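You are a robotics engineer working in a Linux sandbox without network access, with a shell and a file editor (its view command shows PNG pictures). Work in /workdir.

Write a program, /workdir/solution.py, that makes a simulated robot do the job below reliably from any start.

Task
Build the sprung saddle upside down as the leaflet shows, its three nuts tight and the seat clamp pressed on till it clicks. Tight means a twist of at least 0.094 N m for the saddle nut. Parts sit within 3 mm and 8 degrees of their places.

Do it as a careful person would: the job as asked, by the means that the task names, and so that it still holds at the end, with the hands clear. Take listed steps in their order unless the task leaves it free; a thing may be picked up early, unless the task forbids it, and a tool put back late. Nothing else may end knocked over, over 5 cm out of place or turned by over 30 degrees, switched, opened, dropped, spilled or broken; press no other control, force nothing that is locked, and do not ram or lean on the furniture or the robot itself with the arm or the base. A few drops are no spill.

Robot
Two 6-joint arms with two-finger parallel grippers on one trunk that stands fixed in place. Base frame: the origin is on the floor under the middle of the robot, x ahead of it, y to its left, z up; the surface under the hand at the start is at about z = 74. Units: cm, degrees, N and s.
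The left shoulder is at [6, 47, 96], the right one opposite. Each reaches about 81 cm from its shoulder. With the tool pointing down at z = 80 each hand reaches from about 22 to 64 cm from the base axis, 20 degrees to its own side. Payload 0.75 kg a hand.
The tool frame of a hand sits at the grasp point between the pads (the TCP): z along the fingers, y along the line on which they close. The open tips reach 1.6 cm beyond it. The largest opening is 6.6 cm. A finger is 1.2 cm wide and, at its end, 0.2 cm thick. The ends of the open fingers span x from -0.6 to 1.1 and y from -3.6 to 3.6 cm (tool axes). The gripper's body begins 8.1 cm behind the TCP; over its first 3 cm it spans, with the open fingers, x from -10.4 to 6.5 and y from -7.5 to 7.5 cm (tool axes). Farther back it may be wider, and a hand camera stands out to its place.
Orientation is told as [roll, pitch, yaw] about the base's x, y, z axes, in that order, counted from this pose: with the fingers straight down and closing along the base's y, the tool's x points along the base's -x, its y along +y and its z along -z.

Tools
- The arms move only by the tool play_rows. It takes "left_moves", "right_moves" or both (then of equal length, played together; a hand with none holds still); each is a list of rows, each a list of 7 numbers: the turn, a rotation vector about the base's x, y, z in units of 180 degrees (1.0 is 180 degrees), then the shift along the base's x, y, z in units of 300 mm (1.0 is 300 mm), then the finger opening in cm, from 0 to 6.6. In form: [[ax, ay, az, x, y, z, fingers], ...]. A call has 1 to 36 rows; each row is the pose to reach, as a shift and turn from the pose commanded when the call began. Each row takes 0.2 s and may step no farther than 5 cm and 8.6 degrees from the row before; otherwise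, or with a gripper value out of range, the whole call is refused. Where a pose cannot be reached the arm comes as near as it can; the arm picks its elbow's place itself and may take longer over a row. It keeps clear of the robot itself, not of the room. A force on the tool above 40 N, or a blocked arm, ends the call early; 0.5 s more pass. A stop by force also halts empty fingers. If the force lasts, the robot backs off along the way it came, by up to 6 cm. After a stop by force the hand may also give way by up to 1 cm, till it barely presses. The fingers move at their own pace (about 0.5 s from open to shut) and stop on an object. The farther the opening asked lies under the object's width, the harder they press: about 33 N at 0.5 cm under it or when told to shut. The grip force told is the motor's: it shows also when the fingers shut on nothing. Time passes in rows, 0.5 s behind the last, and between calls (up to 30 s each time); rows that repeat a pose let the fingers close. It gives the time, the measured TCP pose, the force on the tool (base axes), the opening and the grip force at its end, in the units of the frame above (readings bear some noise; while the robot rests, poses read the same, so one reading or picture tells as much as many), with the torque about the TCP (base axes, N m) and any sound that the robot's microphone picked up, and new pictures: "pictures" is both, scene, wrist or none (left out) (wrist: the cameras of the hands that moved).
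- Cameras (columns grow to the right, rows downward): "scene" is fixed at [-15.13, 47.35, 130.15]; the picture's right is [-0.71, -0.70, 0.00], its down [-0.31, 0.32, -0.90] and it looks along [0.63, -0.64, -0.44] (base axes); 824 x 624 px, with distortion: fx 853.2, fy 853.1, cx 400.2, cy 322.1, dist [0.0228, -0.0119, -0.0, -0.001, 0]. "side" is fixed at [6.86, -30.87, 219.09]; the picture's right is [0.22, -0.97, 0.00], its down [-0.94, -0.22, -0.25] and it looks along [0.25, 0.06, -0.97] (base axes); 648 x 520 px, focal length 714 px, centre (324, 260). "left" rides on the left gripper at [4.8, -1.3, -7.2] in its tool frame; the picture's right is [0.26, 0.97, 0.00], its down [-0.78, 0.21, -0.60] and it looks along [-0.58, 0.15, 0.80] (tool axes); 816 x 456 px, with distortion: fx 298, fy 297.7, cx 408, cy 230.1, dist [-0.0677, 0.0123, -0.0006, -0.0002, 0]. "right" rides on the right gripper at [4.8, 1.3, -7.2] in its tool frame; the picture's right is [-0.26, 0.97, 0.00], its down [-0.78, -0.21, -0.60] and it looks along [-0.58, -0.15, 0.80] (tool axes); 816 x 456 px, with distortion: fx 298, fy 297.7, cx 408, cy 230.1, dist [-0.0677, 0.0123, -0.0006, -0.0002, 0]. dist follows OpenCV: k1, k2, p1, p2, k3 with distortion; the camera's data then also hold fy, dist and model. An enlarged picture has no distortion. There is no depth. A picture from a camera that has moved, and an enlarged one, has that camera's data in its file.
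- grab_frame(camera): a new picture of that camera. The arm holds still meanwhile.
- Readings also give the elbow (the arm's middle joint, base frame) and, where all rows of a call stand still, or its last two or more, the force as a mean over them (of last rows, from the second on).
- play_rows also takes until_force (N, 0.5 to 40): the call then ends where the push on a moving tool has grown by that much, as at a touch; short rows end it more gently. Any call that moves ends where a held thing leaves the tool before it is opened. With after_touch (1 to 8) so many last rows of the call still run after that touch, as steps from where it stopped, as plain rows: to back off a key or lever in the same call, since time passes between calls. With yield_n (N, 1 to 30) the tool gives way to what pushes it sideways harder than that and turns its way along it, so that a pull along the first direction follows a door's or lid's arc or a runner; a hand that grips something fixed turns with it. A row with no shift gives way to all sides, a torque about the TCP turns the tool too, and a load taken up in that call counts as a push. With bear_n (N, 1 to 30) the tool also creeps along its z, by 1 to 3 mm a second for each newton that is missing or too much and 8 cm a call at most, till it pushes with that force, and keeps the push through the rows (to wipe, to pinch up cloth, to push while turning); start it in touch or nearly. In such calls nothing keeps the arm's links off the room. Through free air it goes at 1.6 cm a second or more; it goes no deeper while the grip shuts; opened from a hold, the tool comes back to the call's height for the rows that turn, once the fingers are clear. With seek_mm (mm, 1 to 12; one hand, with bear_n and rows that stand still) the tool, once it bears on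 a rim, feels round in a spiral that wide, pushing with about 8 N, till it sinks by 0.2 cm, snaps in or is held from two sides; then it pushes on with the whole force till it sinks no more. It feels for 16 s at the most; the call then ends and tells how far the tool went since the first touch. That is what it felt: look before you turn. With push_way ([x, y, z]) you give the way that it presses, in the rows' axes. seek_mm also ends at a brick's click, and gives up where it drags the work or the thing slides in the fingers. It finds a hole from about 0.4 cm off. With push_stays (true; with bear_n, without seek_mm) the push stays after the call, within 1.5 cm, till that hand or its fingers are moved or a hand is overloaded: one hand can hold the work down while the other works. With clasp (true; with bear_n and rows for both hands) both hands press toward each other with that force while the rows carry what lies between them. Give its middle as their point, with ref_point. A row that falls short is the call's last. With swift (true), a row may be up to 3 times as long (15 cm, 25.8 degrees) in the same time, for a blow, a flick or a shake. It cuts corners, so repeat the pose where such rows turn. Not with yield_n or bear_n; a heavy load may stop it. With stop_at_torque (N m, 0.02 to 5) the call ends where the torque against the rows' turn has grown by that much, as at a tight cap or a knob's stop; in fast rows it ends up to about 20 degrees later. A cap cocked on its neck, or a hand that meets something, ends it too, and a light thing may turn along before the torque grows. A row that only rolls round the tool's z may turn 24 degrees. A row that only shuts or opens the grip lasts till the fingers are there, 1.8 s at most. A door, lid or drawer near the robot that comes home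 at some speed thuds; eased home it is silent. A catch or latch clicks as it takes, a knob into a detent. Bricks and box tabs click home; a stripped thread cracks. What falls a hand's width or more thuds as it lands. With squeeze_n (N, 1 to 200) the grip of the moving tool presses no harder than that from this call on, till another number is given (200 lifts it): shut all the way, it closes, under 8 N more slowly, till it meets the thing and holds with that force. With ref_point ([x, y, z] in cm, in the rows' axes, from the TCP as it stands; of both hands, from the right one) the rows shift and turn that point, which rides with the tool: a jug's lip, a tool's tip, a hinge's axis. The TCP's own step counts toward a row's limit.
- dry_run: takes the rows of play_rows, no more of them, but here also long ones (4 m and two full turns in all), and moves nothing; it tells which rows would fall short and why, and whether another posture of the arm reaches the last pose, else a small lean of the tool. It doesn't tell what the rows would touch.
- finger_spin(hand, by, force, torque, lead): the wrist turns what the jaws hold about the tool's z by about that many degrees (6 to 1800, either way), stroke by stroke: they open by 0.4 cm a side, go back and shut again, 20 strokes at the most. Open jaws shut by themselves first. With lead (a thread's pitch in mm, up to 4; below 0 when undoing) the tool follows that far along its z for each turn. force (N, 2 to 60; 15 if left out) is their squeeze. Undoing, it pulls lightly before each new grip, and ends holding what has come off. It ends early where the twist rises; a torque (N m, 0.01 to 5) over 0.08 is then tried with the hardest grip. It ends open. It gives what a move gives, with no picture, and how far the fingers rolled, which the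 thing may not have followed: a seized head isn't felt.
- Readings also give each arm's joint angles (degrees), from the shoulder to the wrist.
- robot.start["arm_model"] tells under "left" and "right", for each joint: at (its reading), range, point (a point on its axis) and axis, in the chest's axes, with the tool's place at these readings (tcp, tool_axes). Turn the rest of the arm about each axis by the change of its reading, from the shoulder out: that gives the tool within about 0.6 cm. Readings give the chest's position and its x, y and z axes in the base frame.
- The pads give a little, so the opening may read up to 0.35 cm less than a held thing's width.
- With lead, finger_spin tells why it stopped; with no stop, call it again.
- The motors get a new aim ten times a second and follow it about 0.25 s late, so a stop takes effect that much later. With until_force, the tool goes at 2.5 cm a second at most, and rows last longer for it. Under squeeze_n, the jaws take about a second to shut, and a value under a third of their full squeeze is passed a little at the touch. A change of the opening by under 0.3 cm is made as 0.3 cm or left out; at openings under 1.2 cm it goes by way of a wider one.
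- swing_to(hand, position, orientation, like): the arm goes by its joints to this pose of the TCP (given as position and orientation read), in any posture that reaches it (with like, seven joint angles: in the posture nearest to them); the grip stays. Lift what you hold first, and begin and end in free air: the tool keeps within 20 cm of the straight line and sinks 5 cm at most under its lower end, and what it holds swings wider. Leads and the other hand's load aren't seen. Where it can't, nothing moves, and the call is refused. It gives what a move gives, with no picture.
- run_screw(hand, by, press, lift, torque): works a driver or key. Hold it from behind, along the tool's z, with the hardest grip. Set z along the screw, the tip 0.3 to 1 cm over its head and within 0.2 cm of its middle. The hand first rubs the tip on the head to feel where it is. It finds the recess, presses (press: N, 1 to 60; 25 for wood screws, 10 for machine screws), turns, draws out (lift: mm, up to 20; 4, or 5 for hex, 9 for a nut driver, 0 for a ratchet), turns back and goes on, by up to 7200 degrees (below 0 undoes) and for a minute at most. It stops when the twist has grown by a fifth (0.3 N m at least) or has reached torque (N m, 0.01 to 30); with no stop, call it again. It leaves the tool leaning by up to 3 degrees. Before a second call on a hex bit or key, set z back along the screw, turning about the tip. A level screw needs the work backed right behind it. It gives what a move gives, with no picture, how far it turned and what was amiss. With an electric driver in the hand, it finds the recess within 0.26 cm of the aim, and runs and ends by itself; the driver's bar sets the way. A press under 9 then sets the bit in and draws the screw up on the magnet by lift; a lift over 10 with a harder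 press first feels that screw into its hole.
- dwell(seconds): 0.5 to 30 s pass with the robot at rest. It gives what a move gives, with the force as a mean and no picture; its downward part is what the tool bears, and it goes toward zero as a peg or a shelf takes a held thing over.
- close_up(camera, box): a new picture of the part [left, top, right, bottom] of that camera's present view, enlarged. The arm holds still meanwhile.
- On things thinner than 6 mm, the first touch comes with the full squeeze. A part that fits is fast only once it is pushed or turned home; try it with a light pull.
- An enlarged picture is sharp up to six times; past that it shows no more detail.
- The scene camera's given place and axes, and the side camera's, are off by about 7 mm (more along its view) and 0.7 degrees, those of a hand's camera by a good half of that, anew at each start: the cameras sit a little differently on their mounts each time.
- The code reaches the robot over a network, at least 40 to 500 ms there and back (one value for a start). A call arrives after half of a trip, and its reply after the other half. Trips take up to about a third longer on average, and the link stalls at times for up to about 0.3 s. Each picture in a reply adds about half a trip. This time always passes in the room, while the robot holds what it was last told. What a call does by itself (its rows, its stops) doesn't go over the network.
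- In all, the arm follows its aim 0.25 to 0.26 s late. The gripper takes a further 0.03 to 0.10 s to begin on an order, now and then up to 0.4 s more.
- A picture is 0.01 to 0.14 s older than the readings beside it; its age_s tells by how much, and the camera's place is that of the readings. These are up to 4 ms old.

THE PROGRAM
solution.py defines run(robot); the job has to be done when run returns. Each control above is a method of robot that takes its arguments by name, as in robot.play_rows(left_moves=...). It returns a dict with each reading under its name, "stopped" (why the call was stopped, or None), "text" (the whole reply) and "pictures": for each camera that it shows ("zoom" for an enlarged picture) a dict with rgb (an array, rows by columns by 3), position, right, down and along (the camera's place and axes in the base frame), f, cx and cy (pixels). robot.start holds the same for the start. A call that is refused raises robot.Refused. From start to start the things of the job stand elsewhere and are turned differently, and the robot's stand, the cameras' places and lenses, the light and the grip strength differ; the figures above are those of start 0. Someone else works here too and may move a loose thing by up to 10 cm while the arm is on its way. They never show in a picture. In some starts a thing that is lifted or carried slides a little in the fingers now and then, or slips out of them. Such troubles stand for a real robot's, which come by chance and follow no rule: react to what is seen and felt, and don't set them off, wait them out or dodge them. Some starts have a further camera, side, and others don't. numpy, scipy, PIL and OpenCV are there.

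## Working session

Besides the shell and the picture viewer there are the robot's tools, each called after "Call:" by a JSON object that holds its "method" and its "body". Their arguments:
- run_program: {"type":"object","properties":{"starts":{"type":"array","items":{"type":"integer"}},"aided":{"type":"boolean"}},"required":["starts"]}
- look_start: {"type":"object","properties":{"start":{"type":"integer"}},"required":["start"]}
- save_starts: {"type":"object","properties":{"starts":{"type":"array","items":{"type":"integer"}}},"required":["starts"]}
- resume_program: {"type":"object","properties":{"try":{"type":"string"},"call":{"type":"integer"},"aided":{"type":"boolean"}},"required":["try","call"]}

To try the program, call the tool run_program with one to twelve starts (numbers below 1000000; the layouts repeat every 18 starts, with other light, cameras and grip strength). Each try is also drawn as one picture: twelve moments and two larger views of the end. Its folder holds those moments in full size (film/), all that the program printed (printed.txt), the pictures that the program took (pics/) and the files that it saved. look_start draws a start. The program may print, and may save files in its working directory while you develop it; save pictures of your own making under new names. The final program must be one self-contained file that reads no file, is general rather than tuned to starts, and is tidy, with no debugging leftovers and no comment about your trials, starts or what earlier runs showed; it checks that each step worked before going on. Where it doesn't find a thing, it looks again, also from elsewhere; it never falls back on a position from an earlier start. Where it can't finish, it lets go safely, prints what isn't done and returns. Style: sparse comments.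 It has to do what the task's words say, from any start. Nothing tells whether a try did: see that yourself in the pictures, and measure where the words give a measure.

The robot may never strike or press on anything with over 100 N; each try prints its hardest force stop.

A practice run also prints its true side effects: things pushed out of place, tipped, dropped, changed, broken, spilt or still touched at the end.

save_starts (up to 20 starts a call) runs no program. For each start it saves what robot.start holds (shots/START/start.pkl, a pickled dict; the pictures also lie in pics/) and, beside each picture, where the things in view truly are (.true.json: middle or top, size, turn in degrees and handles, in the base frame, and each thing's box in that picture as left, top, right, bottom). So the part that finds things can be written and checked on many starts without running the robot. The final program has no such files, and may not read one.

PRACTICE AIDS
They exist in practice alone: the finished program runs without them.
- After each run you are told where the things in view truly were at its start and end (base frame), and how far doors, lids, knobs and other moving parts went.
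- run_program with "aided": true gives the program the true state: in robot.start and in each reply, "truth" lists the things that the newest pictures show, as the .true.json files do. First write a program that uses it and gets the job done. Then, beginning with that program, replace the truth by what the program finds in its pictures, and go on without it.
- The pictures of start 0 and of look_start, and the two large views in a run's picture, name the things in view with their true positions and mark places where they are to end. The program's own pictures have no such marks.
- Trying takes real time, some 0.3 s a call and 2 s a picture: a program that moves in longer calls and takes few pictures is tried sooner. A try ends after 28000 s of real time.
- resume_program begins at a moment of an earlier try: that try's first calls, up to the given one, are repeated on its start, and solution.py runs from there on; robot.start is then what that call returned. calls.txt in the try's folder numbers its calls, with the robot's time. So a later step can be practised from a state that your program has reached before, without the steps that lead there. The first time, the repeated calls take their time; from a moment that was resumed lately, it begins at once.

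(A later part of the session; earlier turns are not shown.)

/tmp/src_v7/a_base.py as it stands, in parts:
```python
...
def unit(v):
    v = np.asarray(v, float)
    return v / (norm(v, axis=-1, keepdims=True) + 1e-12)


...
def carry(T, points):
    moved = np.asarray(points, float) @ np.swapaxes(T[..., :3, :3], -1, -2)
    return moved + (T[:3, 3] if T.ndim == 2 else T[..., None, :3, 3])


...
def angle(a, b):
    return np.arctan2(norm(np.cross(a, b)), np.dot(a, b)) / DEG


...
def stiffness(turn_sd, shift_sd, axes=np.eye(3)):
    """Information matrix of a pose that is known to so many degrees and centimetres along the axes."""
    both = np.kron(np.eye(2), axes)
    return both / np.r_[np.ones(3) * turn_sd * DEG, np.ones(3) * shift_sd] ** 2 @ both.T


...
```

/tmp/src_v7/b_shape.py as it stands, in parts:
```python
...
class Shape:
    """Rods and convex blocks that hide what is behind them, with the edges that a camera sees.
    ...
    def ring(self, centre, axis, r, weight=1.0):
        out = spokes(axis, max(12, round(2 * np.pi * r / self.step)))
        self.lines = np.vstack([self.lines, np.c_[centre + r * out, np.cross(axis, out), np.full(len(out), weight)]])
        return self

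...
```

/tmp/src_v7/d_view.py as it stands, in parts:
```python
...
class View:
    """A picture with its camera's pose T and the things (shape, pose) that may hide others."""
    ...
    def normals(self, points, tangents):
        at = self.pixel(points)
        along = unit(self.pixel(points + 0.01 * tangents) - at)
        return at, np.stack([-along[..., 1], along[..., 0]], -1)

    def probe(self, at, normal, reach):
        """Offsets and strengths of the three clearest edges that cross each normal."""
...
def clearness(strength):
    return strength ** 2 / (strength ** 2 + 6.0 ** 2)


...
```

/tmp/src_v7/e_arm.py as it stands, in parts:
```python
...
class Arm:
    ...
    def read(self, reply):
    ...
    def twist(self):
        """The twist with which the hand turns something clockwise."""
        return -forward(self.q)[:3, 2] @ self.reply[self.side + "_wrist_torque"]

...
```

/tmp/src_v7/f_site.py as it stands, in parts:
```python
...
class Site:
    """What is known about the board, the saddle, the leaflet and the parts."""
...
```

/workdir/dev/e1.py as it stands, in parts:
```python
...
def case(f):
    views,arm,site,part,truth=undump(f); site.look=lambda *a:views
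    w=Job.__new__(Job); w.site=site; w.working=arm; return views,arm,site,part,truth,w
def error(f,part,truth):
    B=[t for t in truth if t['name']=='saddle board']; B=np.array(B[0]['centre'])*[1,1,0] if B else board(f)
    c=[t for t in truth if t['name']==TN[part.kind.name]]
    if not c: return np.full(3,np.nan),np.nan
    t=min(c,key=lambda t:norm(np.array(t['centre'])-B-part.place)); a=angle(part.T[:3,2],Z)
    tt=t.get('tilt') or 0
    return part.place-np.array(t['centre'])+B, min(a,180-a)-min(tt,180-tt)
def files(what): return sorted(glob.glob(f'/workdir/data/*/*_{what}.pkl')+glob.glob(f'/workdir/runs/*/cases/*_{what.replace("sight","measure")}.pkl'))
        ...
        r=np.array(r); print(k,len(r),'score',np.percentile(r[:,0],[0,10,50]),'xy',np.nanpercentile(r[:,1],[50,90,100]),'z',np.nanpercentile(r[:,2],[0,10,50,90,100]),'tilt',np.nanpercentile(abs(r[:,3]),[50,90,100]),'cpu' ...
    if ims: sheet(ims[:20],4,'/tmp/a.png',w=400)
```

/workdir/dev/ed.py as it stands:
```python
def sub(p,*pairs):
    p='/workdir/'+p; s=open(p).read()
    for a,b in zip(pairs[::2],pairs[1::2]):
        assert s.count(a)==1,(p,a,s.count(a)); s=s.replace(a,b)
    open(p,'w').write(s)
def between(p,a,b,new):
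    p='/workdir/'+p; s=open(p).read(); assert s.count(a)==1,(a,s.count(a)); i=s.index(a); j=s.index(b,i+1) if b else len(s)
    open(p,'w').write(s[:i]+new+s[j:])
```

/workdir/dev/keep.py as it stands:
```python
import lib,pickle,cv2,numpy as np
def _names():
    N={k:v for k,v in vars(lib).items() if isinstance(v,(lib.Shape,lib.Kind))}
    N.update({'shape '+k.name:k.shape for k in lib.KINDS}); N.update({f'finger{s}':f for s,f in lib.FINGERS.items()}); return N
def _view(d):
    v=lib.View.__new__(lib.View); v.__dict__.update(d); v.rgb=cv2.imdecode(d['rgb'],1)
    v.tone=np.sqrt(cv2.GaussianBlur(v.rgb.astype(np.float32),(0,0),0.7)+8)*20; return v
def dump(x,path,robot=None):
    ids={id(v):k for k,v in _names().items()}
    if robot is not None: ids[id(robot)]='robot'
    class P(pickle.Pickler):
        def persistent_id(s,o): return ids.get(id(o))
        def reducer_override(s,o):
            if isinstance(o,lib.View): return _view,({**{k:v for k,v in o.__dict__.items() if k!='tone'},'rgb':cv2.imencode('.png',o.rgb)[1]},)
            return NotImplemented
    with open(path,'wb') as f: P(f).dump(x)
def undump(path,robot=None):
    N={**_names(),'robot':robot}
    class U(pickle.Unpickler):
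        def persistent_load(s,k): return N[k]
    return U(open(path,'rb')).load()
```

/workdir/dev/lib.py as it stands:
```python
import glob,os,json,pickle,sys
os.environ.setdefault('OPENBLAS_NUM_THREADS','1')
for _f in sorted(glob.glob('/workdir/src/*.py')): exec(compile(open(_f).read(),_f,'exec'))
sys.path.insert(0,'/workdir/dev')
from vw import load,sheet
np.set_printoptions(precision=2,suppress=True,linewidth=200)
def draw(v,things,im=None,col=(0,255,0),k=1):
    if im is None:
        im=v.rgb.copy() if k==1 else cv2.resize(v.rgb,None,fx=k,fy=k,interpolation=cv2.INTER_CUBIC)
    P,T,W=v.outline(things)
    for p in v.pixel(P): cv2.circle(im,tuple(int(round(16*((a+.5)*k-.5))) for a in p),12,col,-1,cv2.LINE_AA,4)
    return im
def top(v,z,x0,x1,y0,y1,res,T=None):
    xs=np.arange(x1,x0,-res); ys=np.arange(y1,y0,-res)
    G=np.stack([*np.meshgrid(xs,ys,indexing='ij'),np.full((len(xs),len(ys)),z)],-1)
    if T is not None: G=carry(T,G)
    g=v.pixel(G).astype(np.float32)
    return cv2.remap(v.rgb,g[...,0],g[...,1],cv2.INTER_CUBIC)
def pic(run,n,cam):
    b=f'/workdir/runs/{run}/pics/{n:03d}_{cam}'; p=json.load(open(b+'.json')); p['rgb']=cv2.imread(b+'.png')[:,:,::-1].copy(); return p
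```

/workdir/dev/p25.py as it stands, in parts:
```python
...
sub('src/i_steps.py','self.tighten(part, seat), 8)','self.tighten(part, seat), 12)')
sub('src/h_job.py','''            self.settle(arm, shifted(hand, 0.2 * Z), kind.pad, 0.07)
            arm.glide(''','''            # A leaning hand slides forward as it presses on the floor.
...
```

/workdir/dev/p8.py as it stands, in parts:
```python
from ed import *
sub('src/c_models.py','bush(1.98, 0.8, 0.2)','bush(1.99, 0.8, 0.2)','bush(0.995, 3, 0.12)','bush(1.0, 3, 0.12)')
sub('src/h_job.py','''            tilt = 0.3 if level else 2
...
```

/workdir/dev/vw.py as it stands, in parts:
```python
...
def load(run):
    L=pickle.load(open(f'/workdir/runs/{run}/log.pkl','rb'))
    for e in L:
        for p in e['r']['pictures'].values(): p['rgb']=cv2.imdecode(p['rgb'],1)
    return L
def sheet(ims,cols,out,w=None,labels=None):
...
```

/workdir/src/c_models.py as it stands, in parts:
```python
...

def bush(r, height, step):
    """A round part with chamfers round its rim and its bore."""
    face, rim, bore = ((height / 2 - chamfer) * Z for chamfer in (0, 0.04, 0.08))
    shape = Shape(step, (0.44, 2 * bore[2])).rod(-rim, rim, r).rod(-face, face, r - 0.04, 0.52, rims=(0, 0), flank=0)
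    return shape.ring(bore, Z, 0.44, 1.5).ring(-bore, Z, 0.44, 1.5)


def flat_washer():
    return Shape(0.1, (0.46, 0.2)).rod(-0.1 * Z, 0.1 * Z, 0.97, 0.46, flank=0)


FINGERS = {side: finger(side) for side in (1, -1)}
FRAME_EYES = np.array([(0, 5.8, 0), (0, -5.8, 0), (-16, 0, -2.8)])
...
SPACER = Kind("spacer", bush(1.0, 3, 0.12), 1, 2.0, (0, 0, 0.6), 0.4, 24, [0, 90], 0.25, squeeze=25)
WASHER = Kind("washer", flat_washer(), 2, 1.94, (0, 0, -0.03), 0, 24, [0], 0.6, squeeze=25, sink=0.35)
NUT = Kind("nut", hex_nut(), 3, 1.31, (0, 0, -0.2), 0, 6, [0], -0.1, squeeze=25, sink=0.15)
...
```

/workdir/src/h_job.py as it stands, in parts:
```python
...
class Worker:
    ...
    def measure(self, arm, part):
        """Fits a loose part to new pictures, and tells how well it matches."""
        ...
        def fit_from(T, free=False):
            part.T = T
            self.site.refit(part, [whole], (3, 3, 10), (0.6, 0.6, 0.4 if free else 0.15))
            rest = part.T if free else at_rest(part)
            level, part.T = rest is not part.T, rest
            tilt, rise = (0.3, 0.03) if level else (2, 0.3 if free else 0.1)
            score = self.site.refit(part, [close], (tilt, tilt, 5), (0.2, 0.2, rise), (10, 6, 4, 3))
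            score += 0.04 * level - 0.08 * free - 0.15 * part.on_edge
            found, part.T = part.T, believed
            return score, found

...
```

```bash
cd /workdir/dev; cat > w2.py <<'EOF'
from e1 import *
ims=[]
for a in sys.argv[1:]:
    f=f'/workdir/runs/034_start{a.split("/")[0]}/cases/{a.split("/")[1]}_measure.pkl'
    views,arm,site,part,truth,w=case(f); T0=part.T
    rf=Site.refit
    def refit(p,v,*a,**k):
        r=rf(site,p,v,*a,**k)
        if v[0] is views[1]: print('    ',round(r,2),p.place,round(angle(p.T[:3,2],Z)))
        return r
    site.refit=refit
    print(a,w.measure(arm,part))
    v=views[1]; v.screens=v.fingers
    im=draw(v,[part.thing]); im=draw(v,[(part.kind.shape,T0)],im,(255,0,255)); cv2.putText(im,a,(5,25),0,.8,(255,255,0),2); ims.append(im)
sheet(ims,2,'/tmp/a.png',w=800)
EOF
python w2.py 548/0463 548/0489 548/0515 548/0422
```

```text
     0.5 [-3.49 29.06 75.81] 0
     0.5 [-3.49 29.06 75.81] 0
     0.5 [-3.49 29.06 75.8 ] 0
     0.5 [-3.47 29.08 75.78] 0
     0.49 [-3.49 29.06 75.8 ] 0
     0.49 [-3.47 29.08 75.78] 0
     0.49 [-3.49 29.06 75.8 ] 0
     0.49 [-3.48 29.07 75.79] 0
     0.58 [-2.37 30.78 76.47] 40
     0.58 [-2.43 30.68 76.55] 40
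     0.2 [-3.57 28.99 76.04] 14
     0.24 [-3.43 29.07 75.87] 12
     0.2 [-3.57 28.97 76.01] 13
     0.22 [-3.51 29.03 75.93] 13
548/0463 0.5765469390806506
     0.49 [-3.48 29.06 75.8 ] 0
     0.49 [-3.48 29.06 75.8 ] 0
     0.49 [-3.48 29.06 75.8 ] 0
     0.49 [-3.46 29.08 75.78] 0
     0.49 [-3.48 29.06 75.8 ] 0
     0.49 [-3.46 29.09 75.77] 0
     0.49 [-3.48 29.06 75.8 ] 0
     0.49 [-3.46 29.08 75.78] 0
     0.57 [-2.34 30.8  76.48] 40
     0.58 [-2.37 30.68 76.57] 40
     0.21 [-3.56 28.97 76.02] 13
     0.24 [-3.5  29.03 75.92] 13
     0.22 [-3.6  28.95 76.03] 13
     0.24 [-3.44 29.07 75.88] 13
548/0489 0.5749744192276242
     0.49 [-3.49 29.06 75.8 ] 0
     0.49 [-3.49 29.06 75.8 ] 0
     0.49 [-3.49 29.06 75.8 ] 0
     0.49 [-3.48 29.07 75.79] 0
     0.5 [-3.49 29.06 75.8 ] 0
     0.49 [-3.49 29.06 75.81] 0
     0.5 [-3.49 29.06 75.8 ] 0
     0.49 [-3.49 29.06 75.8 ] 0
     0.24 [-3.56 28.99 75.98] 12
     0.27 [-3.51 29.03 75.93] 12
     0.19 [-3.65 28.95 76.07] 14
     0.2 [-3.66 28.95 76.08] 14
     0.23 [-3.58 28.97 76.01] 13
     0.25 [-3.51 29.01 75.94] 12
548/0515 0.5376630983075643
     0.45 [-3.52 23.55 75.81] 0
     0.45 [-3.52 23.55 75.81] 0
     0.45 [-3.52 23.56 75.81] 0
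     0.48 [-3.56 23.5  75.9 ] 1
     0.45 [-3.52 23.56 75.81] 0
     0.48 [-3.56 23.49 75.9 ] 1
     0.45 [-3.52 23.56 75.81] 0
     0.48 [-3.56 23.49 75.9 ] 1
     0.26 [-3.58 23.5  75.99] 13
     0.3 [-3.5  23.58 75.82] 12
     0.24 [-3.56 23.45 75.98] 14
     0.29 [-3.48 23.55 75.78] 13
     0.36 [-3.56 23.48 76.  ] 13
     0.37 [-3.54 23.51 75.95] 13
548/0422 0.48938122384333427
```

View /tmp/a.png

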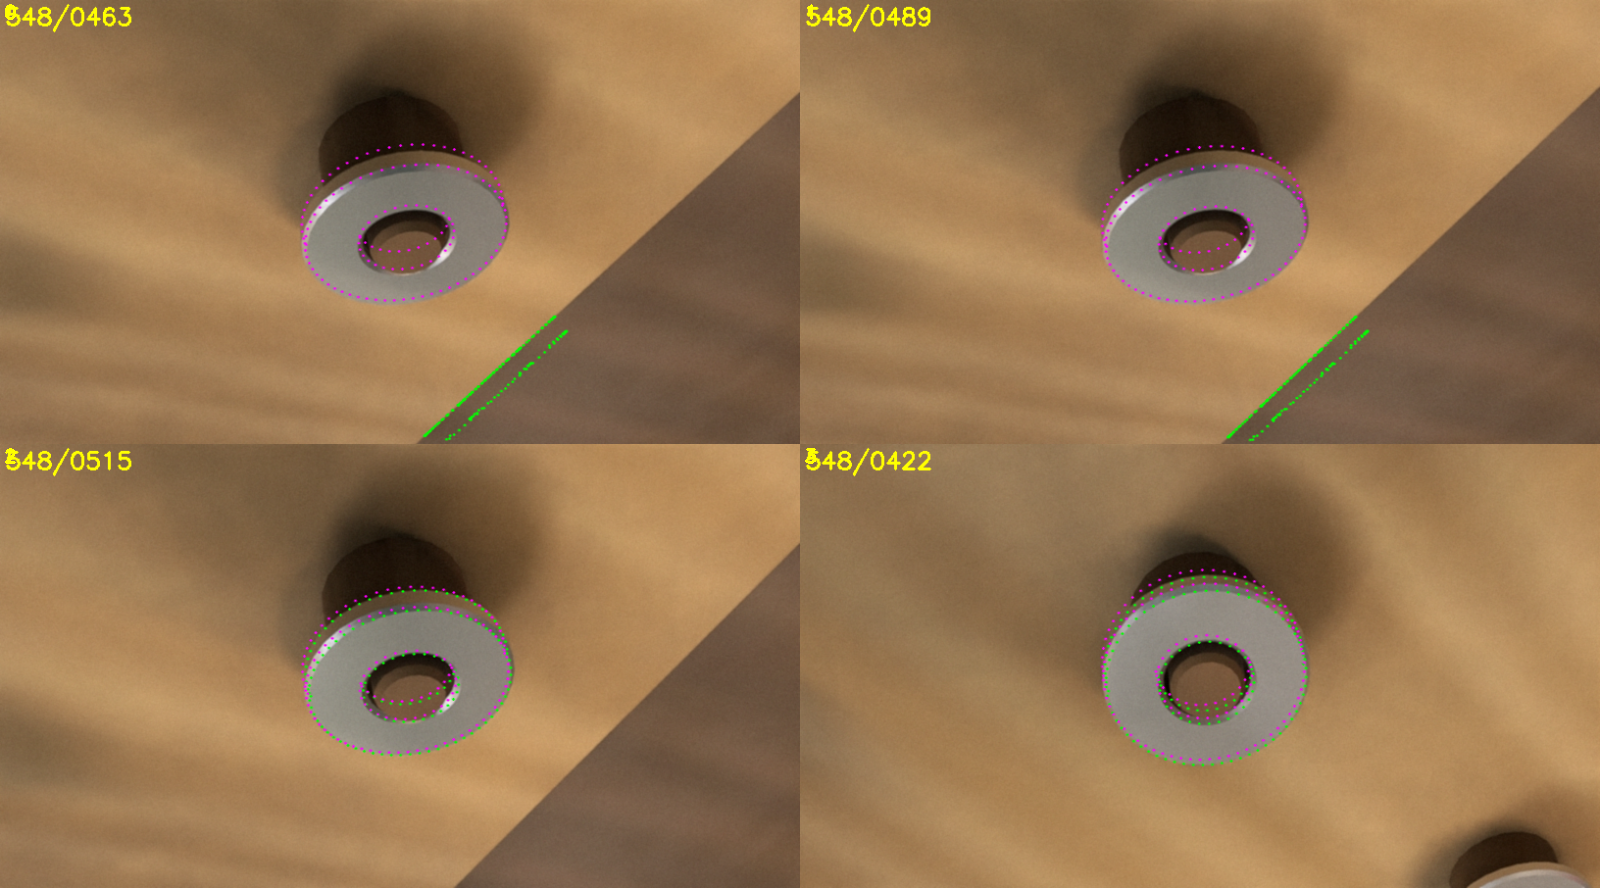

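```bash
cd /workdir; python - <<'EOF'
import sys; sys.path.insert(0,'dev')
from ed import *
sub('src/h_job.py','''            score += 0.04 * level - 0.08 * free - 0.15 * part.on_edge
''','''            mere_line = kind in (WASHER, CUSHION) and abs(unit(part.place - close.eye) @ part.T[:3, 2]) < 0.25
            score += 0.04 * level - 0.08 * free - 0.15 * part.on_edge - 0.4 * mere_line
            score -= 0.04 * max(norm(part.place - carry(believed, kind.middle)) - 0.5, 0)
''')
EOF
cd dev; for r in 034_ 033_ 032_ 031_; do python e1.py sight '' $r 2>&1 | cut -c1-200 | tail -32; done
```

```text
034_start541/cases/0311_measure.pkl washer 0.44 [-0.01  0.08 -0.01] 0.0
034_start542/cases/0403_measure.pkl washer 0.44 [-0.03  0.05  0.01] 0.1
034_start543/cases/0078_measure.pkl cushion 0.06 [-8.46  1.54  0.01] 0.0
034_start544/cases/0364_measure.pkl washer 0.44 [0.01 0.06 0.02] 0.1
034_start547/cases/0148_measure.pkl spring 0.05 [-9.43 -2.39 -0.06] 0.0
034_start548/cases/0236_measure.pkl spring 0.4 [-0.01  0.02  0.08] 1.3
034_start548/cases/0261_measure.pkl spring 0.06 [6.89 4.12 0.  ] 0.0
034_start548/cases/0472_measure.pkl washer 0.23 [1.13 1.78 0.67] 39.7
034_start548/cases/0498_measure.pkl washer 0.23 [1.16 1.8  0.68] 40.2
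034_start548/cases/0984_measure.pkl nut 0.62 [-0.24 -0.05  0.03] 0.1
nut 59 score [0.54 0.58 0.66] xy [0.04 0.1  0.24] z [0.01 0.01 0.02 0.03 0.04] tilt [0.06 0.11 0.15] cpu 0.1
seat clamp 41 score [0.46 0.52 0.6 ] xy [0.06 0.13 0.2 ] z [-0.1  -0.05  0.01  0.03  0.11] tilt [0.14 0.31 0.42] cpu 0.24
cushion 41 score [0.06 0.57 0.67] xy [0.05 0.15 8.6 ] z [-0.04  0.01  0.04  0.05  0.06] tilt [0.13 0.21 0.25] cpu 0.05
spring 54 score [0.05 0.53 0.66] xy [0.08 0.14 9.73] z [-0.07 -0.04 -0.01  0.02  0.08] tilt [0.13 0.27 1.31] cpu 0.09
spacer 20 score [0.62 0.64 0.72] xy [0.03 0.08 0.1 ] z [-0.02 -0.    0.02  0.04  0.05] tilt [0.07 0.17 0.21] cpu 0.05
rail frame 14 score [0.69 0.71 0.77] xy [0.05 0.07 0.08] z [0.04 0.05 0.1  0.16 0.16] tilt [0.33 0.73 0.82] cpu 0.08
washer 32 score [0.23 0.44 0.5 ] xy [0.05 0.08 2.14] z [-0.03 -0.02  0.    0.02  0.68] tilt [ 0.07  0.14 40.23] cpu 0.33
033_start1/cases/0072_measure.pkl nut 0.41 [-0.11 -0.09  0.01] -0.3
033_start1/cases/0083_measure.pkl nut 0.43 [ 0.01 -0.07  0.15] -0.5
033_start1/cases/0162_measure.pkl nut 0.2 [-2.37 -2.78  0.52] -90.0
033_start1/cases/0165_measure.pkl nut 0.25 [-2.33 -2.76  0.52] -90.0
033_start16/cases/0161_measure.pkl nut 0.22 [ 1.84 -2.74  0.52] -90.0
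033_start16/cases/0164_measure.pkl nut 0.23 [ 1.81 -2.75  0.52] -90.0
033_start3/cases/0157_measure.pkl nut 0.21 [-2.49  3.14  0.52] -90.0
033_start3/cases/0160_measure.pkl nut 0.18 [-2.46  3.12  0.52] -90.0
033_start3/cases/0163_measure.pkl nut 0.08 [ 10.79 -11.79   3.78] -63.7
033_start7/cases/0076_measure.pkl nut 0.44 [0.05 0.08 0.  ] -0.5
033_start7/cases/0175_measure.pkl nut 0.23 [-3.62  6.46  0.18] 28.1
nut 55 score [0.08 0.23 0.64] xy [ 0.06  3.49 15.98] z [0.   0.01 0.03 0.52 3.78] tilt [ 0.15 79.48 90.  ] cpu 0.56
seat clamp 4 score [0.53 0.53 0.58] xy [0.05 0.07 0.07] z [0.03 0.03 0.04 0.05 0.05] tilt [0.12 0.3  0.38] cpu 0.35
spring 3 score [0.54 0.56 0.67] xy [0.03 0.13 0.16] z [-0.03 -0.03 -0.03  0.02  0.03] tilt [0.2  0.23 0.23] cpu 0.12
rail frame 1 score [0.63 0.63 0.63] xy [0.02 0.02 0.02] z [0.06 0.06 0.06 0.06 0.06] tilt [0.04 0.04 0.04] cpu 0.08
032_start0/cases/0076_measure.pkl nut 0.26 [-0.27 -0.01  0.34] -4.9
032_start1/cases/0071_measure.pkl nut 0.42 [-0.1  -0.    0.02] -0.4
032_start1/cases/0082_measure.pkl nut 0.32 [ -4.57 -10.96   0.16] -3.8
032_start1/cases/0126_measure.pkl nut 0.56 [ 0.03  0.06 -0.09] -10.4
032_start16/cases/0080_measure.pkl nut 0.34 [ -4.91 -13.03  -1.71] 83.9
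032_start16/cases/0123_measure.pkl nut 0.18 [ 0.36 -1.71  0.82] 0.0
032_start3/cases/0077_measure.pkl nut 0.02 [-4.86  2.42 -1.53] 85.5
032_start3/cases/0080_measure.pkl nut -0.04 [-4.86  2.07 -1.51] 85.3
032_start7/cases/0086_measure.pkl nut 0.14 [-6.68 -9.86  0.47] -2.4
032_start7/cases/0089_measure.pkl nut -0.08 [-7.43  0.5  -0.93] -4.5
032_start7/cases/0092_measure.pkl nut 0.31 [-6.02 -9.36  0.56] -2.8
032_start8/cases/0227_measure.pkl nut 0.2 [-2.35 -1.97  0.36] 4.8
032_start8/cases/0230_measure.pkl nut 0.13 [-2.42 -1.85  0.49] 1.3
032_start8/cases/0255_measure.pkl nut 0.33 [-0.04 -0.03  0.06] -2.2
spring 3 score [0.53 0.55 0.67] xy [0.05 0.12 0.14] z [-0.03 -0.02 -0.02  0.03  0.04] tilt [0.17 0.19 0.19] cpu 0.13
nut 77 score [-0.08  0.29  0.65] xy [ 0.05  3.05 13.92] z [-1.71 -0.01  0.03  0.08  0.82] tilt [ 0.14  3.22 85.46] cpu 0.52
seat clamp 6 score [0.53 0.54 0.6 ] xy [0.04 0.06 0.07] z [0.02 0.03 0.04 0.05 0.06] tilt [0.17 0.27 0.32] cpu 0.24
rail frame 1 score [0.63 0.63 0.63] xy [0.01 0.01 0.01] z [0.07 0.07 0.07 0.07 0.07] tilt [0.03 0.03 0.03] cpu 0.09
031_start0/cases/0130_measure.pkl washer 0.42 [-0.01  0.04  0.01] 0.1
031_start14/cases/0199_measure.pkl seat clamp 0.49 [-0.15 -0.14 -0.03] 9.9
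031_start15/cases/0142_measure.pkl washer 0.43 [ 0.02 -0.01  0.  ] 0.0
031_start16/cases/0184_measure.pkl spring 0.39 [ 0.32 -0.09 -0.1 ] 4.6
031_start16/cases/0214_measure.pkl spring 0.04 [-4.13 -7.81 -0.  ] 0.1
031_start7/cases/0174_measure.pkl spacer 0.04 [ 5.39 -0.8   0.  ] 0.0
031_start8/cases/0122_measure.pkl nut 0.64 [-0.06 -0.01 -0.07] -12.9
031_start8/cases/0221_measure.pkl nut 0.65 [-0.05 -0.01 -0.07] -12.7
031_start8/cases/0255_measure.pkl nut 0.18 [-0.24  5.32 -0.57] -24.5
031_start8/cases/0258_measure.pkl nut 0.23 [-0.24  5.38 -0.58] -26.3
031_start8/cases/0261_measure.pkl nut 0.25 [ 6.72  5.36 -0.18] -29.0
031_start8/cases/0317_measure.pkl nut 0.59 [-0.05 -0.01 -0.06] -12.7
nut 103 score [0.18 0.59 0.67] xy [0.05 0.08 8.59] z [-0.58  0.01  0.02  0.07  0.15] tilt [ 0.09  0.63 29.  ] cpu 0.33
spring 25 score [0.04 0.52 0.63] xy [0.05 0.18 8.84] z [-0.1  -0.05 -0.01 -0.    0.01] tilt [0.14 0.31 4.57] cpu 0.1
seat clamp 22 score [0.46 0.52 0.58] xy [0.05 0.09 0.2 ] z [-0.06 -0.05  0.02  0.05  0.06] tilt [0.13 0.27 9.9 ] cpu 0.29
washer 37 score [0.42 0.47 0.54] xy [0.05 0.09 0.13] z [-0.03 -0.02  0.    0.01  0.09] tilt [0.06 0.16 0.88] cpu 0.27
cushion 7 score [0.53 0.57 0.64] xy [0.11 0.11 0.12] z [0.02 0.02 0.04 0.08 0.11] tilt [0.22 0.27 0.29] cpu 0.11
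spacer 10 score [0.04 0.6  0.81] xy [0.04 0.63 5.45] z [0.   0.01 0.03 0.03 0.03] tilt [0.02 0.05 0.06] cpu 0.06
rail frame 6 score [0.62 0.63 0.68] xy [0.04 0.07 0.09] z [0.05 0.06 0.1  0.18 0.19] tilt [0.29 0.64 0.73] cpu 0.09
```

```bash
cd /workdir/dev; cat ../src/b_shape.py | sed -n 1,123p; cat > w3.py <<'EOF'
from e1 import *
C=[]
for f in files('sight'):
    if not any(r in f for r in ('034_','031_','029_')): continue
    views,arm,site,part,truth,w=case(f)
    if part.kind.name!='washer': continue
    s=w.measure(arm,part); e,dt=error(f,part,truth)
    if norm(e)<.2 and abs(dt)<3:
        v=views[1]; v.screens=v.fingers; v.rgb=v.rgb[:1]; C.append((v,part.T,s,f))
print(len(C)); pickle.dump([(v.tone.astype(np.float16),v.T,v.f,v.centre,v.size,T,s,f) for v,T,s,f in C],open('/tmp/wash.pkl','wb'))
print(np.sort([c[2] for c in C]).round(2))
EOF
python w3.py
```

```text
# ---------------------------------------------------------------- shapes

def spokes(axis, n):
    a = (np.arange(n)[:, None] + 0.5) * 2 * np.pi / n
    u = unit(np.cross(axis, [0.37, 0.81, 0.45]))
    return np.cos(a) * u + np.sin(a) * np.cross(axis, u)


class Shape:
    """Rods and convex blocks that hide what is behind them, with the edges that a camera sees.

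    bore: the radius and length of a hole along z through the origin.
    """

    def __init__(self, step, bore=None):
        self.step, self.bore = step, bore
        self.rods, self.blocks, self.hulls = [], [], []
        self.lines, self.flanks = np.zeros((0, 7)), np.zeros((0, 8))

    def line(self, points, weight=1.0, closed=False, step=None):
        points = np.asarray(points, float)
        if closed:
            points = np.vstack([points, points[:1]])
        way = np.r_[0, np.cumsum(norm(np.diff(points, axis=0), axis=1))]
        n = max(1, round(way[-1] / (step or self.step)))
        at = (np.arange(n) + 0.5) * way[-1] / n
        k = np.searchsorted(way, at) - 1
        along = unit(points[k + 1] - points[k])
        rows = np.c_[points[k] + along * (at - way[k])[:, None], along, np.full(n, weight)]
        self.lines = np.vstack([self.lines, rows])
        return self

    def ring(self, centre, axis, r, weight=1.0):
        out = spokes(axis, max(12, round(2 * np.pi * r / self.step)))
        self.lines = np.vstack([self.lines, np.c_[centre + r * out, np.cross(axis, out), np.full(len(out), weight)]])
        return self

    def rod(self, a, b, r, hole=0.0, rims=(1.0, 1.0), flank=1.0):
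        a, b = np.asarray(a, float), np.asarray(b, float)
        axis = unit(b - a)
        self.rods.append([*a, *axis, norm(b - a), r])
        self.hulls.append(np.vstack([end + r * spokes(axis, 12) for end in (a, b)]))
        for end, weight in zip((a, b), rims):
            if weight:
                self.ring(end, axis, r, weight)
            if hole:
                self.ring(end, axis, hole)
        if flank:
            n = max(1, round(norm(b - a) / self.step))
            middles = a + np.outer((np.arange(n) + 0.5) / n, b - a)
            self.flanks = np.vstack([self.flanks, np.c_[middles, np.tile([*axis, r, flank], (n, 1))]])
        return self

    def block(self, corners):
        self.blocks.append(np.unique(np.round(ConvexHull(corners).equations, 5), axis=0))
        self.hulls.append(np.asarray(corners, float))
        return self

    def prism(self, outline, by, weights=(1.0, 1.0, 1.0)):
        outline = np.asarray(outline, float)
        self.block(np.vstack([outline, outline + by]))
        for a, b in zip(outline, np.roll(outline, -1, 0)):
            for ends, weight in zip(((a, b), (a + by, b + by), (a, a + by)), weights):
                if weight:
                    self.line(ends, weight)
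        return self

    def box(self, low, high, weights=(1.0, 1.0, 1.0)):
        (x0, y0, z0), (x1, y1, z1) = low, high
        return self.prism([[x0, y0, z0], [x1, y0, z0], [x1, y1, z0], [x0, y1, z0]], Z * (z1 - z0), weights)

    @functools.cache
    def skin(self, gap):
        """Points about that far apart all over the shape."""
        points = np.vstack([np.linspace(a, b, int(norm(b - a) / gap) + 2)
                            for hull in self.hulls for a, b in itertools.combinations(hull[::1 + len(hull) // 24], 2)])
        return np.vstack([points[np.unique(np.round(points / gap), axis=0, return_index=True)[1]], self.hulls[0]])

    def edges(self, eye):
        """Rows of point, tangent and weight, with the flanks of rods as seen from the eye."""
        middle, axis, r, weight = np.split(self.flanks, [3, 6, 7], axis=1)
        out = eye - middle
        out -= axis * (out * axis).sum(1, keepdims=True)
        lean = np.minimum(r / (norm(out, axis=1, keepdims=True) + 1e-9), 1)
        out = unit(out)
        side = np.cross(axis, out) * np.sqrt(1 - lean ** 2)
        return np.vstack([self.lines] + [np.c_[middle + r * (out * lean + s * side), axis, weight] for s in (1, -1)])

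    def solids(self):
        """The rods as columns, and the blocks' planes, filled up to one number by repeating them."""
        most = max(map(len, self.blocks), default=1)
        planes = np.array([np.resize(block, (most, 4)) for block in self.blocks]).reshape(-1, most, 4)
        return np.split(np.reshape(self.rods, (-1, 8)), [3, 6, 7], axis=1), planes.transpose(1, 0, 2)

    def hides(self, points, eye, grow=-0.02):
        """Which points cannot be seen from the eye."""
        ((a, axis, length, r), planes), way = self.solids, eye - points
        hidden = np.zeros(len(points), bool)
        if self.rods:
            h, dh = axis @ points.T - (a * axis).sum(1, keepdims=True), nonzero(axis @ way.T)
            A = (way * way).sum(1) - dh * dh + 1e-9
            B = (points * way).sum(1) - a @ way.T - h * dh
            C = (points * points).sum(1) - 2 * a @ points.T + (a * a).sum(1, keepdims=True) - h * h - (r + grow) ** 2
            half = np.sqrt(np.maximum(B * B - A * C, 0))
            t0, t1 = (-grow - h) / dh, (length + grow - h) / dh
            enter = np.maximum(np.maximum((-B - half) / A, np.minimum(t0, t1)), 0)
            leave = np.minimum(np.minimum((-B + half) / A, np.maximum(t0, t1)), 1)
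            hidden |= (enter < leave).any(0)
        if self.blocks:
            rate = nonzero(planes[..., :3] @ way.T)
            t = (grow - planes[..., :3] @ points.T - planes[..., 3:]) / rate
            hidden |= (np.where(rate > 0, 0, t).max(0, initial=0) < np.where(rate > 0, t, 1).min(0, initial=1)).any(0)
        if self.bore:
            t = np.maximum((np.array([[-0.5], [0.5]]) * self.bore[1] - points[:, 2]) / nonzero(way[:, 2]), 0)
            hidden &= (norm(points[:, :2] + t[..., None] * way[:, :2], axis=2) > self.bore[0] - grow).any(0)
        return hidden


def nonzero(values):
    return np.where(abs(values) < 1e-9, 1e-9, values)
88
[0.4  0.42 0.43 0.44 0.44 0.44 0.45 0.46 0.46 0.46 0.47 0.47 0.47 0.47 0.48 0.48 0.48 0.48 0.48 0.48 0.48 0.48 0.48 0.48 0.49 0.49 0.49 0.49 0.49 0.49 0.49 0.49 0.5  0.5  0.5  0.5  0.5  0.5  0.51
 0.51 0.52 0.52 0.52 0.52 0.53 0.53 0.54 0.54 0.54 0.54 0.54 0.54 0.55 0.55 0.55 0.55 0.56 0.57 0.57 0.58 0.58 0.58 0.59 0.59 0.59 0.59 0.6  0.6  0.6  0.61 0.61 0.61 0.62 0.62 0.63 0.63 0.64 0.64
 0.64 0.65 0.65 0.65 0.67 0.68 0.69 0.69 0.7  0.7 ]
```

```bash
cd /workdir/dev; cat > w4.py <<'EOF'
from e1 import *
C=[]
for tone,T,f,c,size,P,s,name in pickle.load(open('/tmp/wash.pkl','rb')):
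    v=View.__new__(View); v.tone=tone.astype(np.float32); v.T=T; v.f=f; v.centre=c; v.size=size; v.dist=np.zeros(5); v.screens=[]; C.append((v,P,s))
# radial profile of edge strength at heights
def ringscore(r,z,sel):
    out=[]
    for v,P,s in C:
        a=np.linspace(0,2*np.pi,60,endpoint=False); o=np.c_[np.cos(a),np.sin(a),0*a]
        p=P[:3,3]+r*o+z*Z; t=np.cross(Z,o); toward=o@unit((v.eye-P[:3,3])*[1,1,0])
        m=sel(toward); at,n=v.normals(p[m],t[m]); off,st=v.probe(at,n,3)
        out.append((clearness(st)*np.exp(-(off/1.5)**2)).max(1).mean())
    return np.mean(out)
for name,sel in (('near',lambda t:t>.6),('side',lambda t:abs(t)<.25),('far',lambda t:t<-.6)):
    for z in (.1,-.1):
        print(name,z,'outer',np.array([ringscore(r,z,sel) for r in np.arange(.88,1.06,.02)]),'inner',np.array([ringscore(r,z,sel) for r in np.arange(.36,.57,.02)]))
def test(shape):
    S=[]
    for v,P,s in C:
        fit=Fit([(v,[(shape,P)])],P[:3,3],stiffness((.3,.3,5),(.2,.2,.03)),(10,6,4,3)); S.append([fit.score,*fit.twist[3:]])
    S=np.array(S); return np.percentile(S[:,0],[0,5,20,50]),abs(S[:,1:]).mean(0).round(3)
print('now',test(WASHER.shape))
def variant(R,Rt,rb,rt,c,wt=1,wb=1,wlow=1):
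    s=Shape(0.1,(rb,0.2-2*c)).rod(-(0.1-c)*Z,(0.1-c)*Z,R,rims=(wlow,1),flank=0)
    for side in (1,-1):
        if wt: s.ring(side*0.1*Z,Z,rt,wt)
        if wb: s.ring(side*(0.1-c)*Z,Z,rb,wb)
    return s
for R in (.97,.99):
  for rb,rt,c,wt,wb in ((.42,.46,0,0,1),(.44,.46,0,0,1),(.42,.47,.04,1,1),(.44,.48,.04,1,1),(.42,.47,.04,1,.3),(.44,.48,.03,0,1)):
    print(R,rb,rt,c,wt,wb,test(variant(R,R,rb,rt,c,wt,wb)))
EOF
python w4.py
```

```text
near 0.1 outer [0.   0.01 0.01 0.11 0.49 0.28 0.08 0.38 0.49 0.26] inner [0.3  0.12 0.11 0.14 0.31 0.68 0.54 0.08 0.   0.   0.  ]
near -0.1 outer [0.27 0.27 0.24 0.22 0.31 0.5  0.44 0.16 0.11 0.07] inner [0.28 0.25 0.16 0.11 0.02 0.01 0.01 0.   0.   0.01 0.  ]
side 0.1 outer [0.   0.   0.01 0.09 0.47 0.46 0.41 0.16 0.04 0.02] inner [0.4  0.36 0.36 0.6  0.24 0.3  0.59 0.14 0.01 0.   0.  ]
side -0.1 outer [0.01 0.01 0.04 0.1  0.22 0.34 0.41 0.32 0.16 0.06] inner [0.25 0.29 0.27 0.36 0.33 0.23 0.22 0.11 0.02 0.   0.  ]
far 0.1 outer [0.   0.   0.   0.07 0.6  0.58 0.09 0.01 0.01 0.01] inner [0.34 0.4  0.61 0.26 0.1  0.3  0.66 0.23 0.02 0.01 0.  ]
far -0.1 outer [0.   0.   0.   0.   0.   0.01 0.01 0.02 0.08 0.17] inner [0.04 0.07 0.12 0.14 0.2  0.3  0.31 0.3  0.26 0.26 0.28]
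now (array([0.36, 0.41, 0.45, 0.49]), array([0.  , 0.  , 0.01]))
0.97 0.42 0.46 0 0 1 (array([0.33, 0.39, 0.41, 0.47]), array([0.01, 0.01, 0.01]))
0.97 0.44 0.46 0 0 1 (array([0.34, 0.38, 0.4 , 0.44]), array([0.01, 0.01, 0.01]))
0.97 0.42 0.47 0.04 1 1 (array([0.22, 0.27, 0.36, 0.48]), array([0.01, 0.02, 0.01]))
0.97 0.44 0.48 0.04 1 1 (array([0.28, 0.31, 0.36, 0.44]), array([0.01, 0.02, 0.01]))
0.97 0.42 0.47 0.04 1 0.3 (array([0.22, 0.28, 0.34, 0.51]), array([0.01, 0.02, 0.01]))
0.97 0.44 0.48 0.03 0 1 (array([0.25, 0.3 , 0.36, 0.45]), array([0.01, 0.02, 0.01]))
0.99 0.42 0.46 0 0 1 (array([0.28, 0.32, 0.39, 0.48]), array([0.02, 0.03, 0.01]))
0.99 0.44 0.46 0 0 1 (array([0.28, 0.32, 0.36, 0.43]), array([0.01, 0.02, 0.  ]))
0.99 0.42 0.47 0.04 1 1 (array([0.38, 0.41, 0.47, 0.52]), array([0.02, 0.02, 0.03]))
0.99 0.44 0.48 0.04 1 1 (array([0.32, 0.34, 0.41, 0.47]), array([0.01, 0.02, 0.01]))
0.99 0.42 0.47 0.04 1 0.3 (array([0.38, 0.41, 0.46, 0.51]), array([0.02, 0.02, 0.02]))
0.99 0.44 0.48 0.03 0 1 (array([0.36, 0.39, 0.46, 0.52]), array([0.01, 0.02, 0.01]))
```

```bash
cd /workdir/dev; python - <<'EOF'
s=open('w4.py').read()
a=s.index("for name,sel in"); b=s.index("def test(")
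s=s[:a]+s[b:s.index("def variant")]+'''
def variant(R,Rt,c,rb,rt,cb,wf,wr,wt,wb):
    s=Shape(0.1,(rb,0.2-2*cb)).rod(-(0.1-c)*Z,(0.1-c)*Z,R,rims=(wr,wr),flank=0).rod(-.1*Z,.1*Z,Rt,rims=(wf,wf),flank=0)
    for side in (1,-1):
        if wt: s.ring(side*0.1*Z,Z,rt,wt)
        if wb: s.ring(side*(0.1-cb)*Z,Z,rb,wb)
    return s
p=[1.0,.965,.035,.43,.48,.05,1,1,1,1]; steps=[.01,.01,.01,.01,.01,.015]
def val(p): r=test(variant(*p)); return r[0][:3].mean()+r[0][3],r
best,r=val(p); print(p,r,flush=True)
for it in range(2):
  for k,st in enumerate(steps):
    for sg in (1,-1):
        q=list(p); q[k]=round(q[k]+sg*st,3); b,r=val(q)
        if b>best+.003: best,p=b,q; print(p,r,flush=True); break
for w in ((1,.5,1,1),(.5,1,1,1),(1,1,1,.5),(1,1,1.5,1.5),(1,0,1,1),(0,1,1,1),(1,1,1,0)): print(w,val(p[:6]+list(w))[1])
'''
open('w5.py','w').write(s)
EOF
time python w5.py
```

```text
now (array([0.36, 0.41, 0.45, 0.49]), array([0.  , 0.  , 0.01]))
[1.0, 0.965, 0.035, 0.43, 0.48, 0.05, 1, 1, 1, 1] (array([0.48, 0.52, 0.53, 0.6 ]), array([0.01, 0.01, 0.01]))
[1.01, 0.965, 0.035, 0.43, 0.48, 0.05, 1, 1, 1, 1] (array([0.51, 0.54, 0.57, 0.61]), array([0.01, 0.01, 0.01]))
[1.01, 0.965, 0.035, 0.42, 0.48, 0.05, 1, 1, 1, 1] (array([0.54, 0.54, 0.57, 0.61]), array([0.01, 0.01, 0.01]))
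(1, 0.5, 1, 1) (array([0.51, 0.53, 0.56, 0.61]), array([0.01, 0.01, 0.01]))
(0.5, 1, 1, 1) (array([0.53, 0.55, 0.59, 0.61]), array([0.01, 0.01, 0.01]))
(1, 1, 1, 0.5) (array([0.53, 0.55, 0.58, 0.62]), array([0.01, 0.01, 0.01]))
(1, 1, 1.5, 1.5) (array([0.52, 0.54, 0.58, 0.61]), array([0.01, 0.01, 0.01]))
(1, 0, 1, 1) (array([0.27, 0.5 , 0.54, 0.62]), array([0.01, 0.01, 0.01]))
(0, 1, 1, 1) (array([0.52, 0.55, 0.58, 0.62]), array([0.01, 0.01, 0.01]))
(1, 1, 1, 0) (array([0.53, 0.54, 0.57, 0.62]), array([0.01, 0.01, 0.01]))
real	0m13.487s
user	0m13.258s
sys	0m0.228s
```

```bash
cd /workdir/dev; cat v3.py; cat e2.py | head -30; for r in 034_ 029_; do python e1.py feel_grip washer $r 2>&1 | cut -c1-200 | tail -12; done
```

```text
from aid import *
from keep import *
import time
for run in sys.argv[1:]:
    views,low,high,site=undump(sorted(glob.glob(f'/workdir/runs/{run}/views_*.pkl'),key=lambda f:int(f.split('_')[-1][:-4]))[0])
    site.mistaken=[]; site.last_lost=None; t=time.process_time(); D=site.find_parts(views,low,high); t=time.process_time()-t
    P=true_parts(int(run.split('start')[1]))[0]
    ok=lambda p:any(k is p.kind and norm(p.place-carry(Ts[0],k.middle))<.5 for k,Ts in P)
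    out=['SURE WRONG '+p.kind.name for p in site.parts if not ok(p)]
    for p in D:
        if site.accepts(p):
            out.append(p.kind.name+('' if ok(p) else f'(false {p.place.round()})'))
            if ok(p): site.parts.append(p)
    print(run,f'{t:.0f}s',out,'missing',[k.name for k in KINDS if site.missing(k)],flush=True)
from e1 import *
rows={}; ims=[]
for f in files('check_seat'):
    views,arm,site,part,truth,w=case(f)
    seat=min([s for s in SEATS if s.kind is part.kind],key=lambda s:norm(s.T[:3,3]-part.T[:3,3]))
    if not hasattr(part,'misses'): part.misses=0
    t=time.process_time(); score,off,T=w.measure_seated(part,seat,views[1:]); t=time.process_time()-t
    e0,_=error(f,part,truth); part.T=T; e,dt=error(f,part,truth)
    rows.setdefault(part.kind.name,[]).append([score,off,t])
    if score<.42 or off>.2 or abs(e0[2])>.25:
        print(f[9:],part.kind.name,'score',round(score,2),'off',round(off,2),'nominal err',e0,'fit err',e,round(dt,1)); im=draw(views[1],[part.thing]); cv2.putText(im,f[14:-14]+f' {score:.2f}',(5,25),0,.8,(255,255,0),2); ims.append(im)
for k,r in rows.items():
    r=np.array(r); print(k,len(r),'score',np.percentile(r[:,0],[0,10,50]),'off',np.percentile(r[:,1],[50,90,100]),'cpu',r[:,2].mean().round(2))
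if ims: sheet(ims[:20],4,'/tmp/a.png',w=400)
034_start540/cases/0376_feel_grip.pkl washer 0.41 [ 0.07  0.11 -0.06] 1.8
034_start541/cases/0318_feel_grip.pkl washer 0.4 [ 0.    0.09 -0.03] 0.6
034_start543/cases/0367_feel_grip.pkl washer 0.47 [-0.04  0.03  0.15] 5.0
034_start544/cases/0372_feel_grip.pkl washer 0.42 [-0.05  0.01  0.07] -0.8
034_start545/cases/0349_feel_grip.pkl washer 0.49 [-0.03 -0.01  0.13] 4.5
034_start545/cases/0380_feel_grip.pkl washer 0.41 [-0.05 -0.    0.06] 0.1
washer 106 score [0.4  0.5  0.63] xy [0.06 0.1  0.15] z [-0.06 -0.02  0.03  0.08  0.15] tilt [0.37 0.78 4.99] cpu 0.26
029_start368/cases/0412_feel_grip.pkl washer 0.53 [ 0.05 -0.03  0.34] 0.1
029_start368/cases/0415_feel_grip.pkl washer 0.63 [ 0.06 -0.02  0.39] 0.2
029_start368/cases/0422_feel_grip.pkl washer 0.68 [0.07 0.03 0.34] -1.3
029_start368/cases/0425_feel_grip.pkl washer 0.7 [ 0.07 -0.03  0.41] -0.3
029_start370/cases/0329_feel_grip.pkl washer 0.43 [0.05 0.12 0.05] -0.3
029_start372/cases/0328_feel_grip.pkl washer 0.45 [0.06 0.13 0.03] -0.5
029_start375/cases/0363_feel_grip.pkl washer 0.42 [-0.03  0.06  0.1 ] 0.5
029_start376/cases/0369_feel_grip.pkl washer 0.45 [ 0.06  0.04 -0.05] 0.0
washer 82 score [0.42 0.51 0.61] xy [0.07 0.12 0.21] z [-0.08 -0.03  0.03  0.1   0.41] tilt [0.39 0.78 1.36] cpu 0.32
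```

```bash
cd /workdir; python - <<'EOF'
import sys; sys.path.insert(0,'dev')
from ed import *
between('src/c_models.py','def bush(r, height, step):','FINGERS = {','''def bush(r, height, step, hole=0.44, sunk=0.08):
    """A round part with chamfers round its rim and its bore."""
    face, rim, bore = ((height / 2 - chamfer) * Z for chamfer in (0, 0.04, sunk))
    shape = Shape(step, (hole, 2 * bore[2])).rod(-rim, rim, r, flank=height > 0.3)
    shape.rod(-face, face, r - 0.04, hole + sunk, rims=(0, 0), flank=0)
    return shape.ring(bore, Z, hole, 1.5).ring(-bore, Z, hole, 1.5)


''')
sub('src/c_models.py','flat_washer(), 2,','bush(1.005, 0.2, 0.1, 0.42, 0.06), 2,')
EOF
cd dev; cat keep.py | head -40;  for r in 034_ 029_; do python e1.py feel_grip washer $r 2>&1 | cut -c1-200 | tail -12; done; for r in 034_ 031_; do python e1.py sight washer $r 2>&1 | cut -c1-200 | tail -12; done
```

```text
import lib,pickle,cv2,numpy as np
def _names():
    N={k:v for k,v in vars(lib).items() if isinstance(v,(lib.Shape,lib.Kind))}
    N.update({'shape '+k.name:k.shape for k in lib.KINDS}); N.update({f'finger{s}':f for s,f in lib.FINGERS.items()}); return N
def _view(d):
    v=lib.View.__new__(lib.View); v.__dict__.update(d); v.rgb=cv2.imdecode(d['rgb'],1)
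    v.tone=np.sqrt(cv2.GaussianBlur(v.rgb.astype(np.float32),(0,0),0.7)+8)*20; return v
def dump(x,path,robot=None):
    ids={id(v):k for k,v in _names().items()}
    if robot is not None: ids[id(robot)]='robot'
    class P(pickle.Pickler):
        def persistent_id(s,o): return ids.get(id(o))
        def reducer_override(s,o):
            if isinstance(o,lib.View): return _view,({**{k:v for k,v in o.__dict__.items() if k!='tone'},'rgb':cv2.imencode('.png',o.rgb)[1]},)
            return NotImplemented
    with open(path,'wb') as f: P(f).dump(x)
def undump(path,robot=None):
    N={**_names(),'robot':robot}
    class U(pickle.Unpickler):
        def persistent_load(s,k): return N[k]
    return U(open(path,'rb')).load()
034_start544/cases/0351_feel_grip.pkl washer 0.77 [ 0.22  0.11 -0.19] -0.4
034_start544/cases/0354_feel_grip.pkl washer 0.77 [ 0.21  0.13 -0.2 ] 0.1
034_start548/cases/0529_feel_grip.pkl washer 0.56 [1.11 0.03 0.52] 15.2
034_start551/cases/0375_feel_grip.pkl washer 0.44 [-0.04 -0.07  0.02] 0.4
washer 106 score [0.44 0.51 0.65] xy [0.05 0.1  1.11] z [-0.2  -0.03  0.02  0.06  0.52] tilt [ 0.42  0.87 15.25] cpu 0.28
029_start375/cases/0339_feel_grip.pkl washer 0.79 [ 0.18  0.1  -0.22] -0.5
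029_start376/cases/0352_feel_grip.pkl washer 0.75 [ 0.2   0.03 -0.22] 0.3
029_start377/cases/0375_feel_grip.pkl washer 0.54 [ 1.33 -0.29  0.78] 21.8
washer 82 score [0.48 0.55 0.66] xy [0.05 0.09 1.36] z [-0.22 -0.01  0.04  0.09  0.78] tilt [ 0.43  0.89 21.83] cpu 0.27
034_start542/cases/0366_measure.pkl washer 0.38 [ 0.23  0.23 -0.31] 0.2
034_start543/cases/0355_measure.pkl washer 0.53 [ 0.19 -0.05 -0.47] 0.0
034_start543/cases/0373_measure.pkl washer 0.5 [ 0.08 -0.21 -0.49] 0.1
034_start543/cases/0379_measure.pkl washer 0.54 [ 0.26 -0.04 -0.44] 0.2
034_start543/cases/0392_measure.pkl washer 0.5 [ 0.3   0.01 -0.46] 0.2
034_start548/cases/0472_measure.pkl washer 0.24 [1.13 1.78 0.67] 39.7
034_start548/cases/0498_measure.pkl washer 0.2 [1.16 1.8  0.68] 40.2
034_start556/cases/0321_measure.pkl washer 0.5 [ 0.09  0.13 -0.22] 1.4
washer 32 score [0.2  0.46 0.6 ] xy [0.07 0.3  2.14] z [-0.49 -0.43  0.01  0.02  0.68] tilt [ 0.16  0.6  40.23] cpu 0.24
031_start11/cases/0120_measure.pkl washer 0.41 [ 0.    0.07 -0.  ] 0.7
031_start11/cases/0151_measure.pkl washer 0.32 [0.07 0.21 0.01] 0.0
031_start3/cases/0099_measure.pkl washer 0.54 [ 0.18 -0.13 -0.45] 0.0
031_start3/cases/0139_measure.pkl washer 0.46 [-0.02 -0.12 -0.27] 1.7
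031_start3/cases/0144_measure.pkl washer 0.53 [ 0.17 -0.12 -0.45] 0.0
031_start3/cases/0162_measure.pkl washer 0.47 [ 0.04 -0.19 -0.47] 0.1
031_start3/cases/0168_measure.pkl washer 0.51 [ 0.15  0.21 -0.41] 0.2
031_start8/cases/0230_measure.pkl washer 0.44 [ 0.12  0.16 -0.27] 0.4
washer 37 score [0.32 0.47 0.6 ] xy [0.07 0.2  0.26] z [-0.47 -0.33 -0.    0.02  0.03] tilt [0.19 0.81 1.73] cpu 0.34
```

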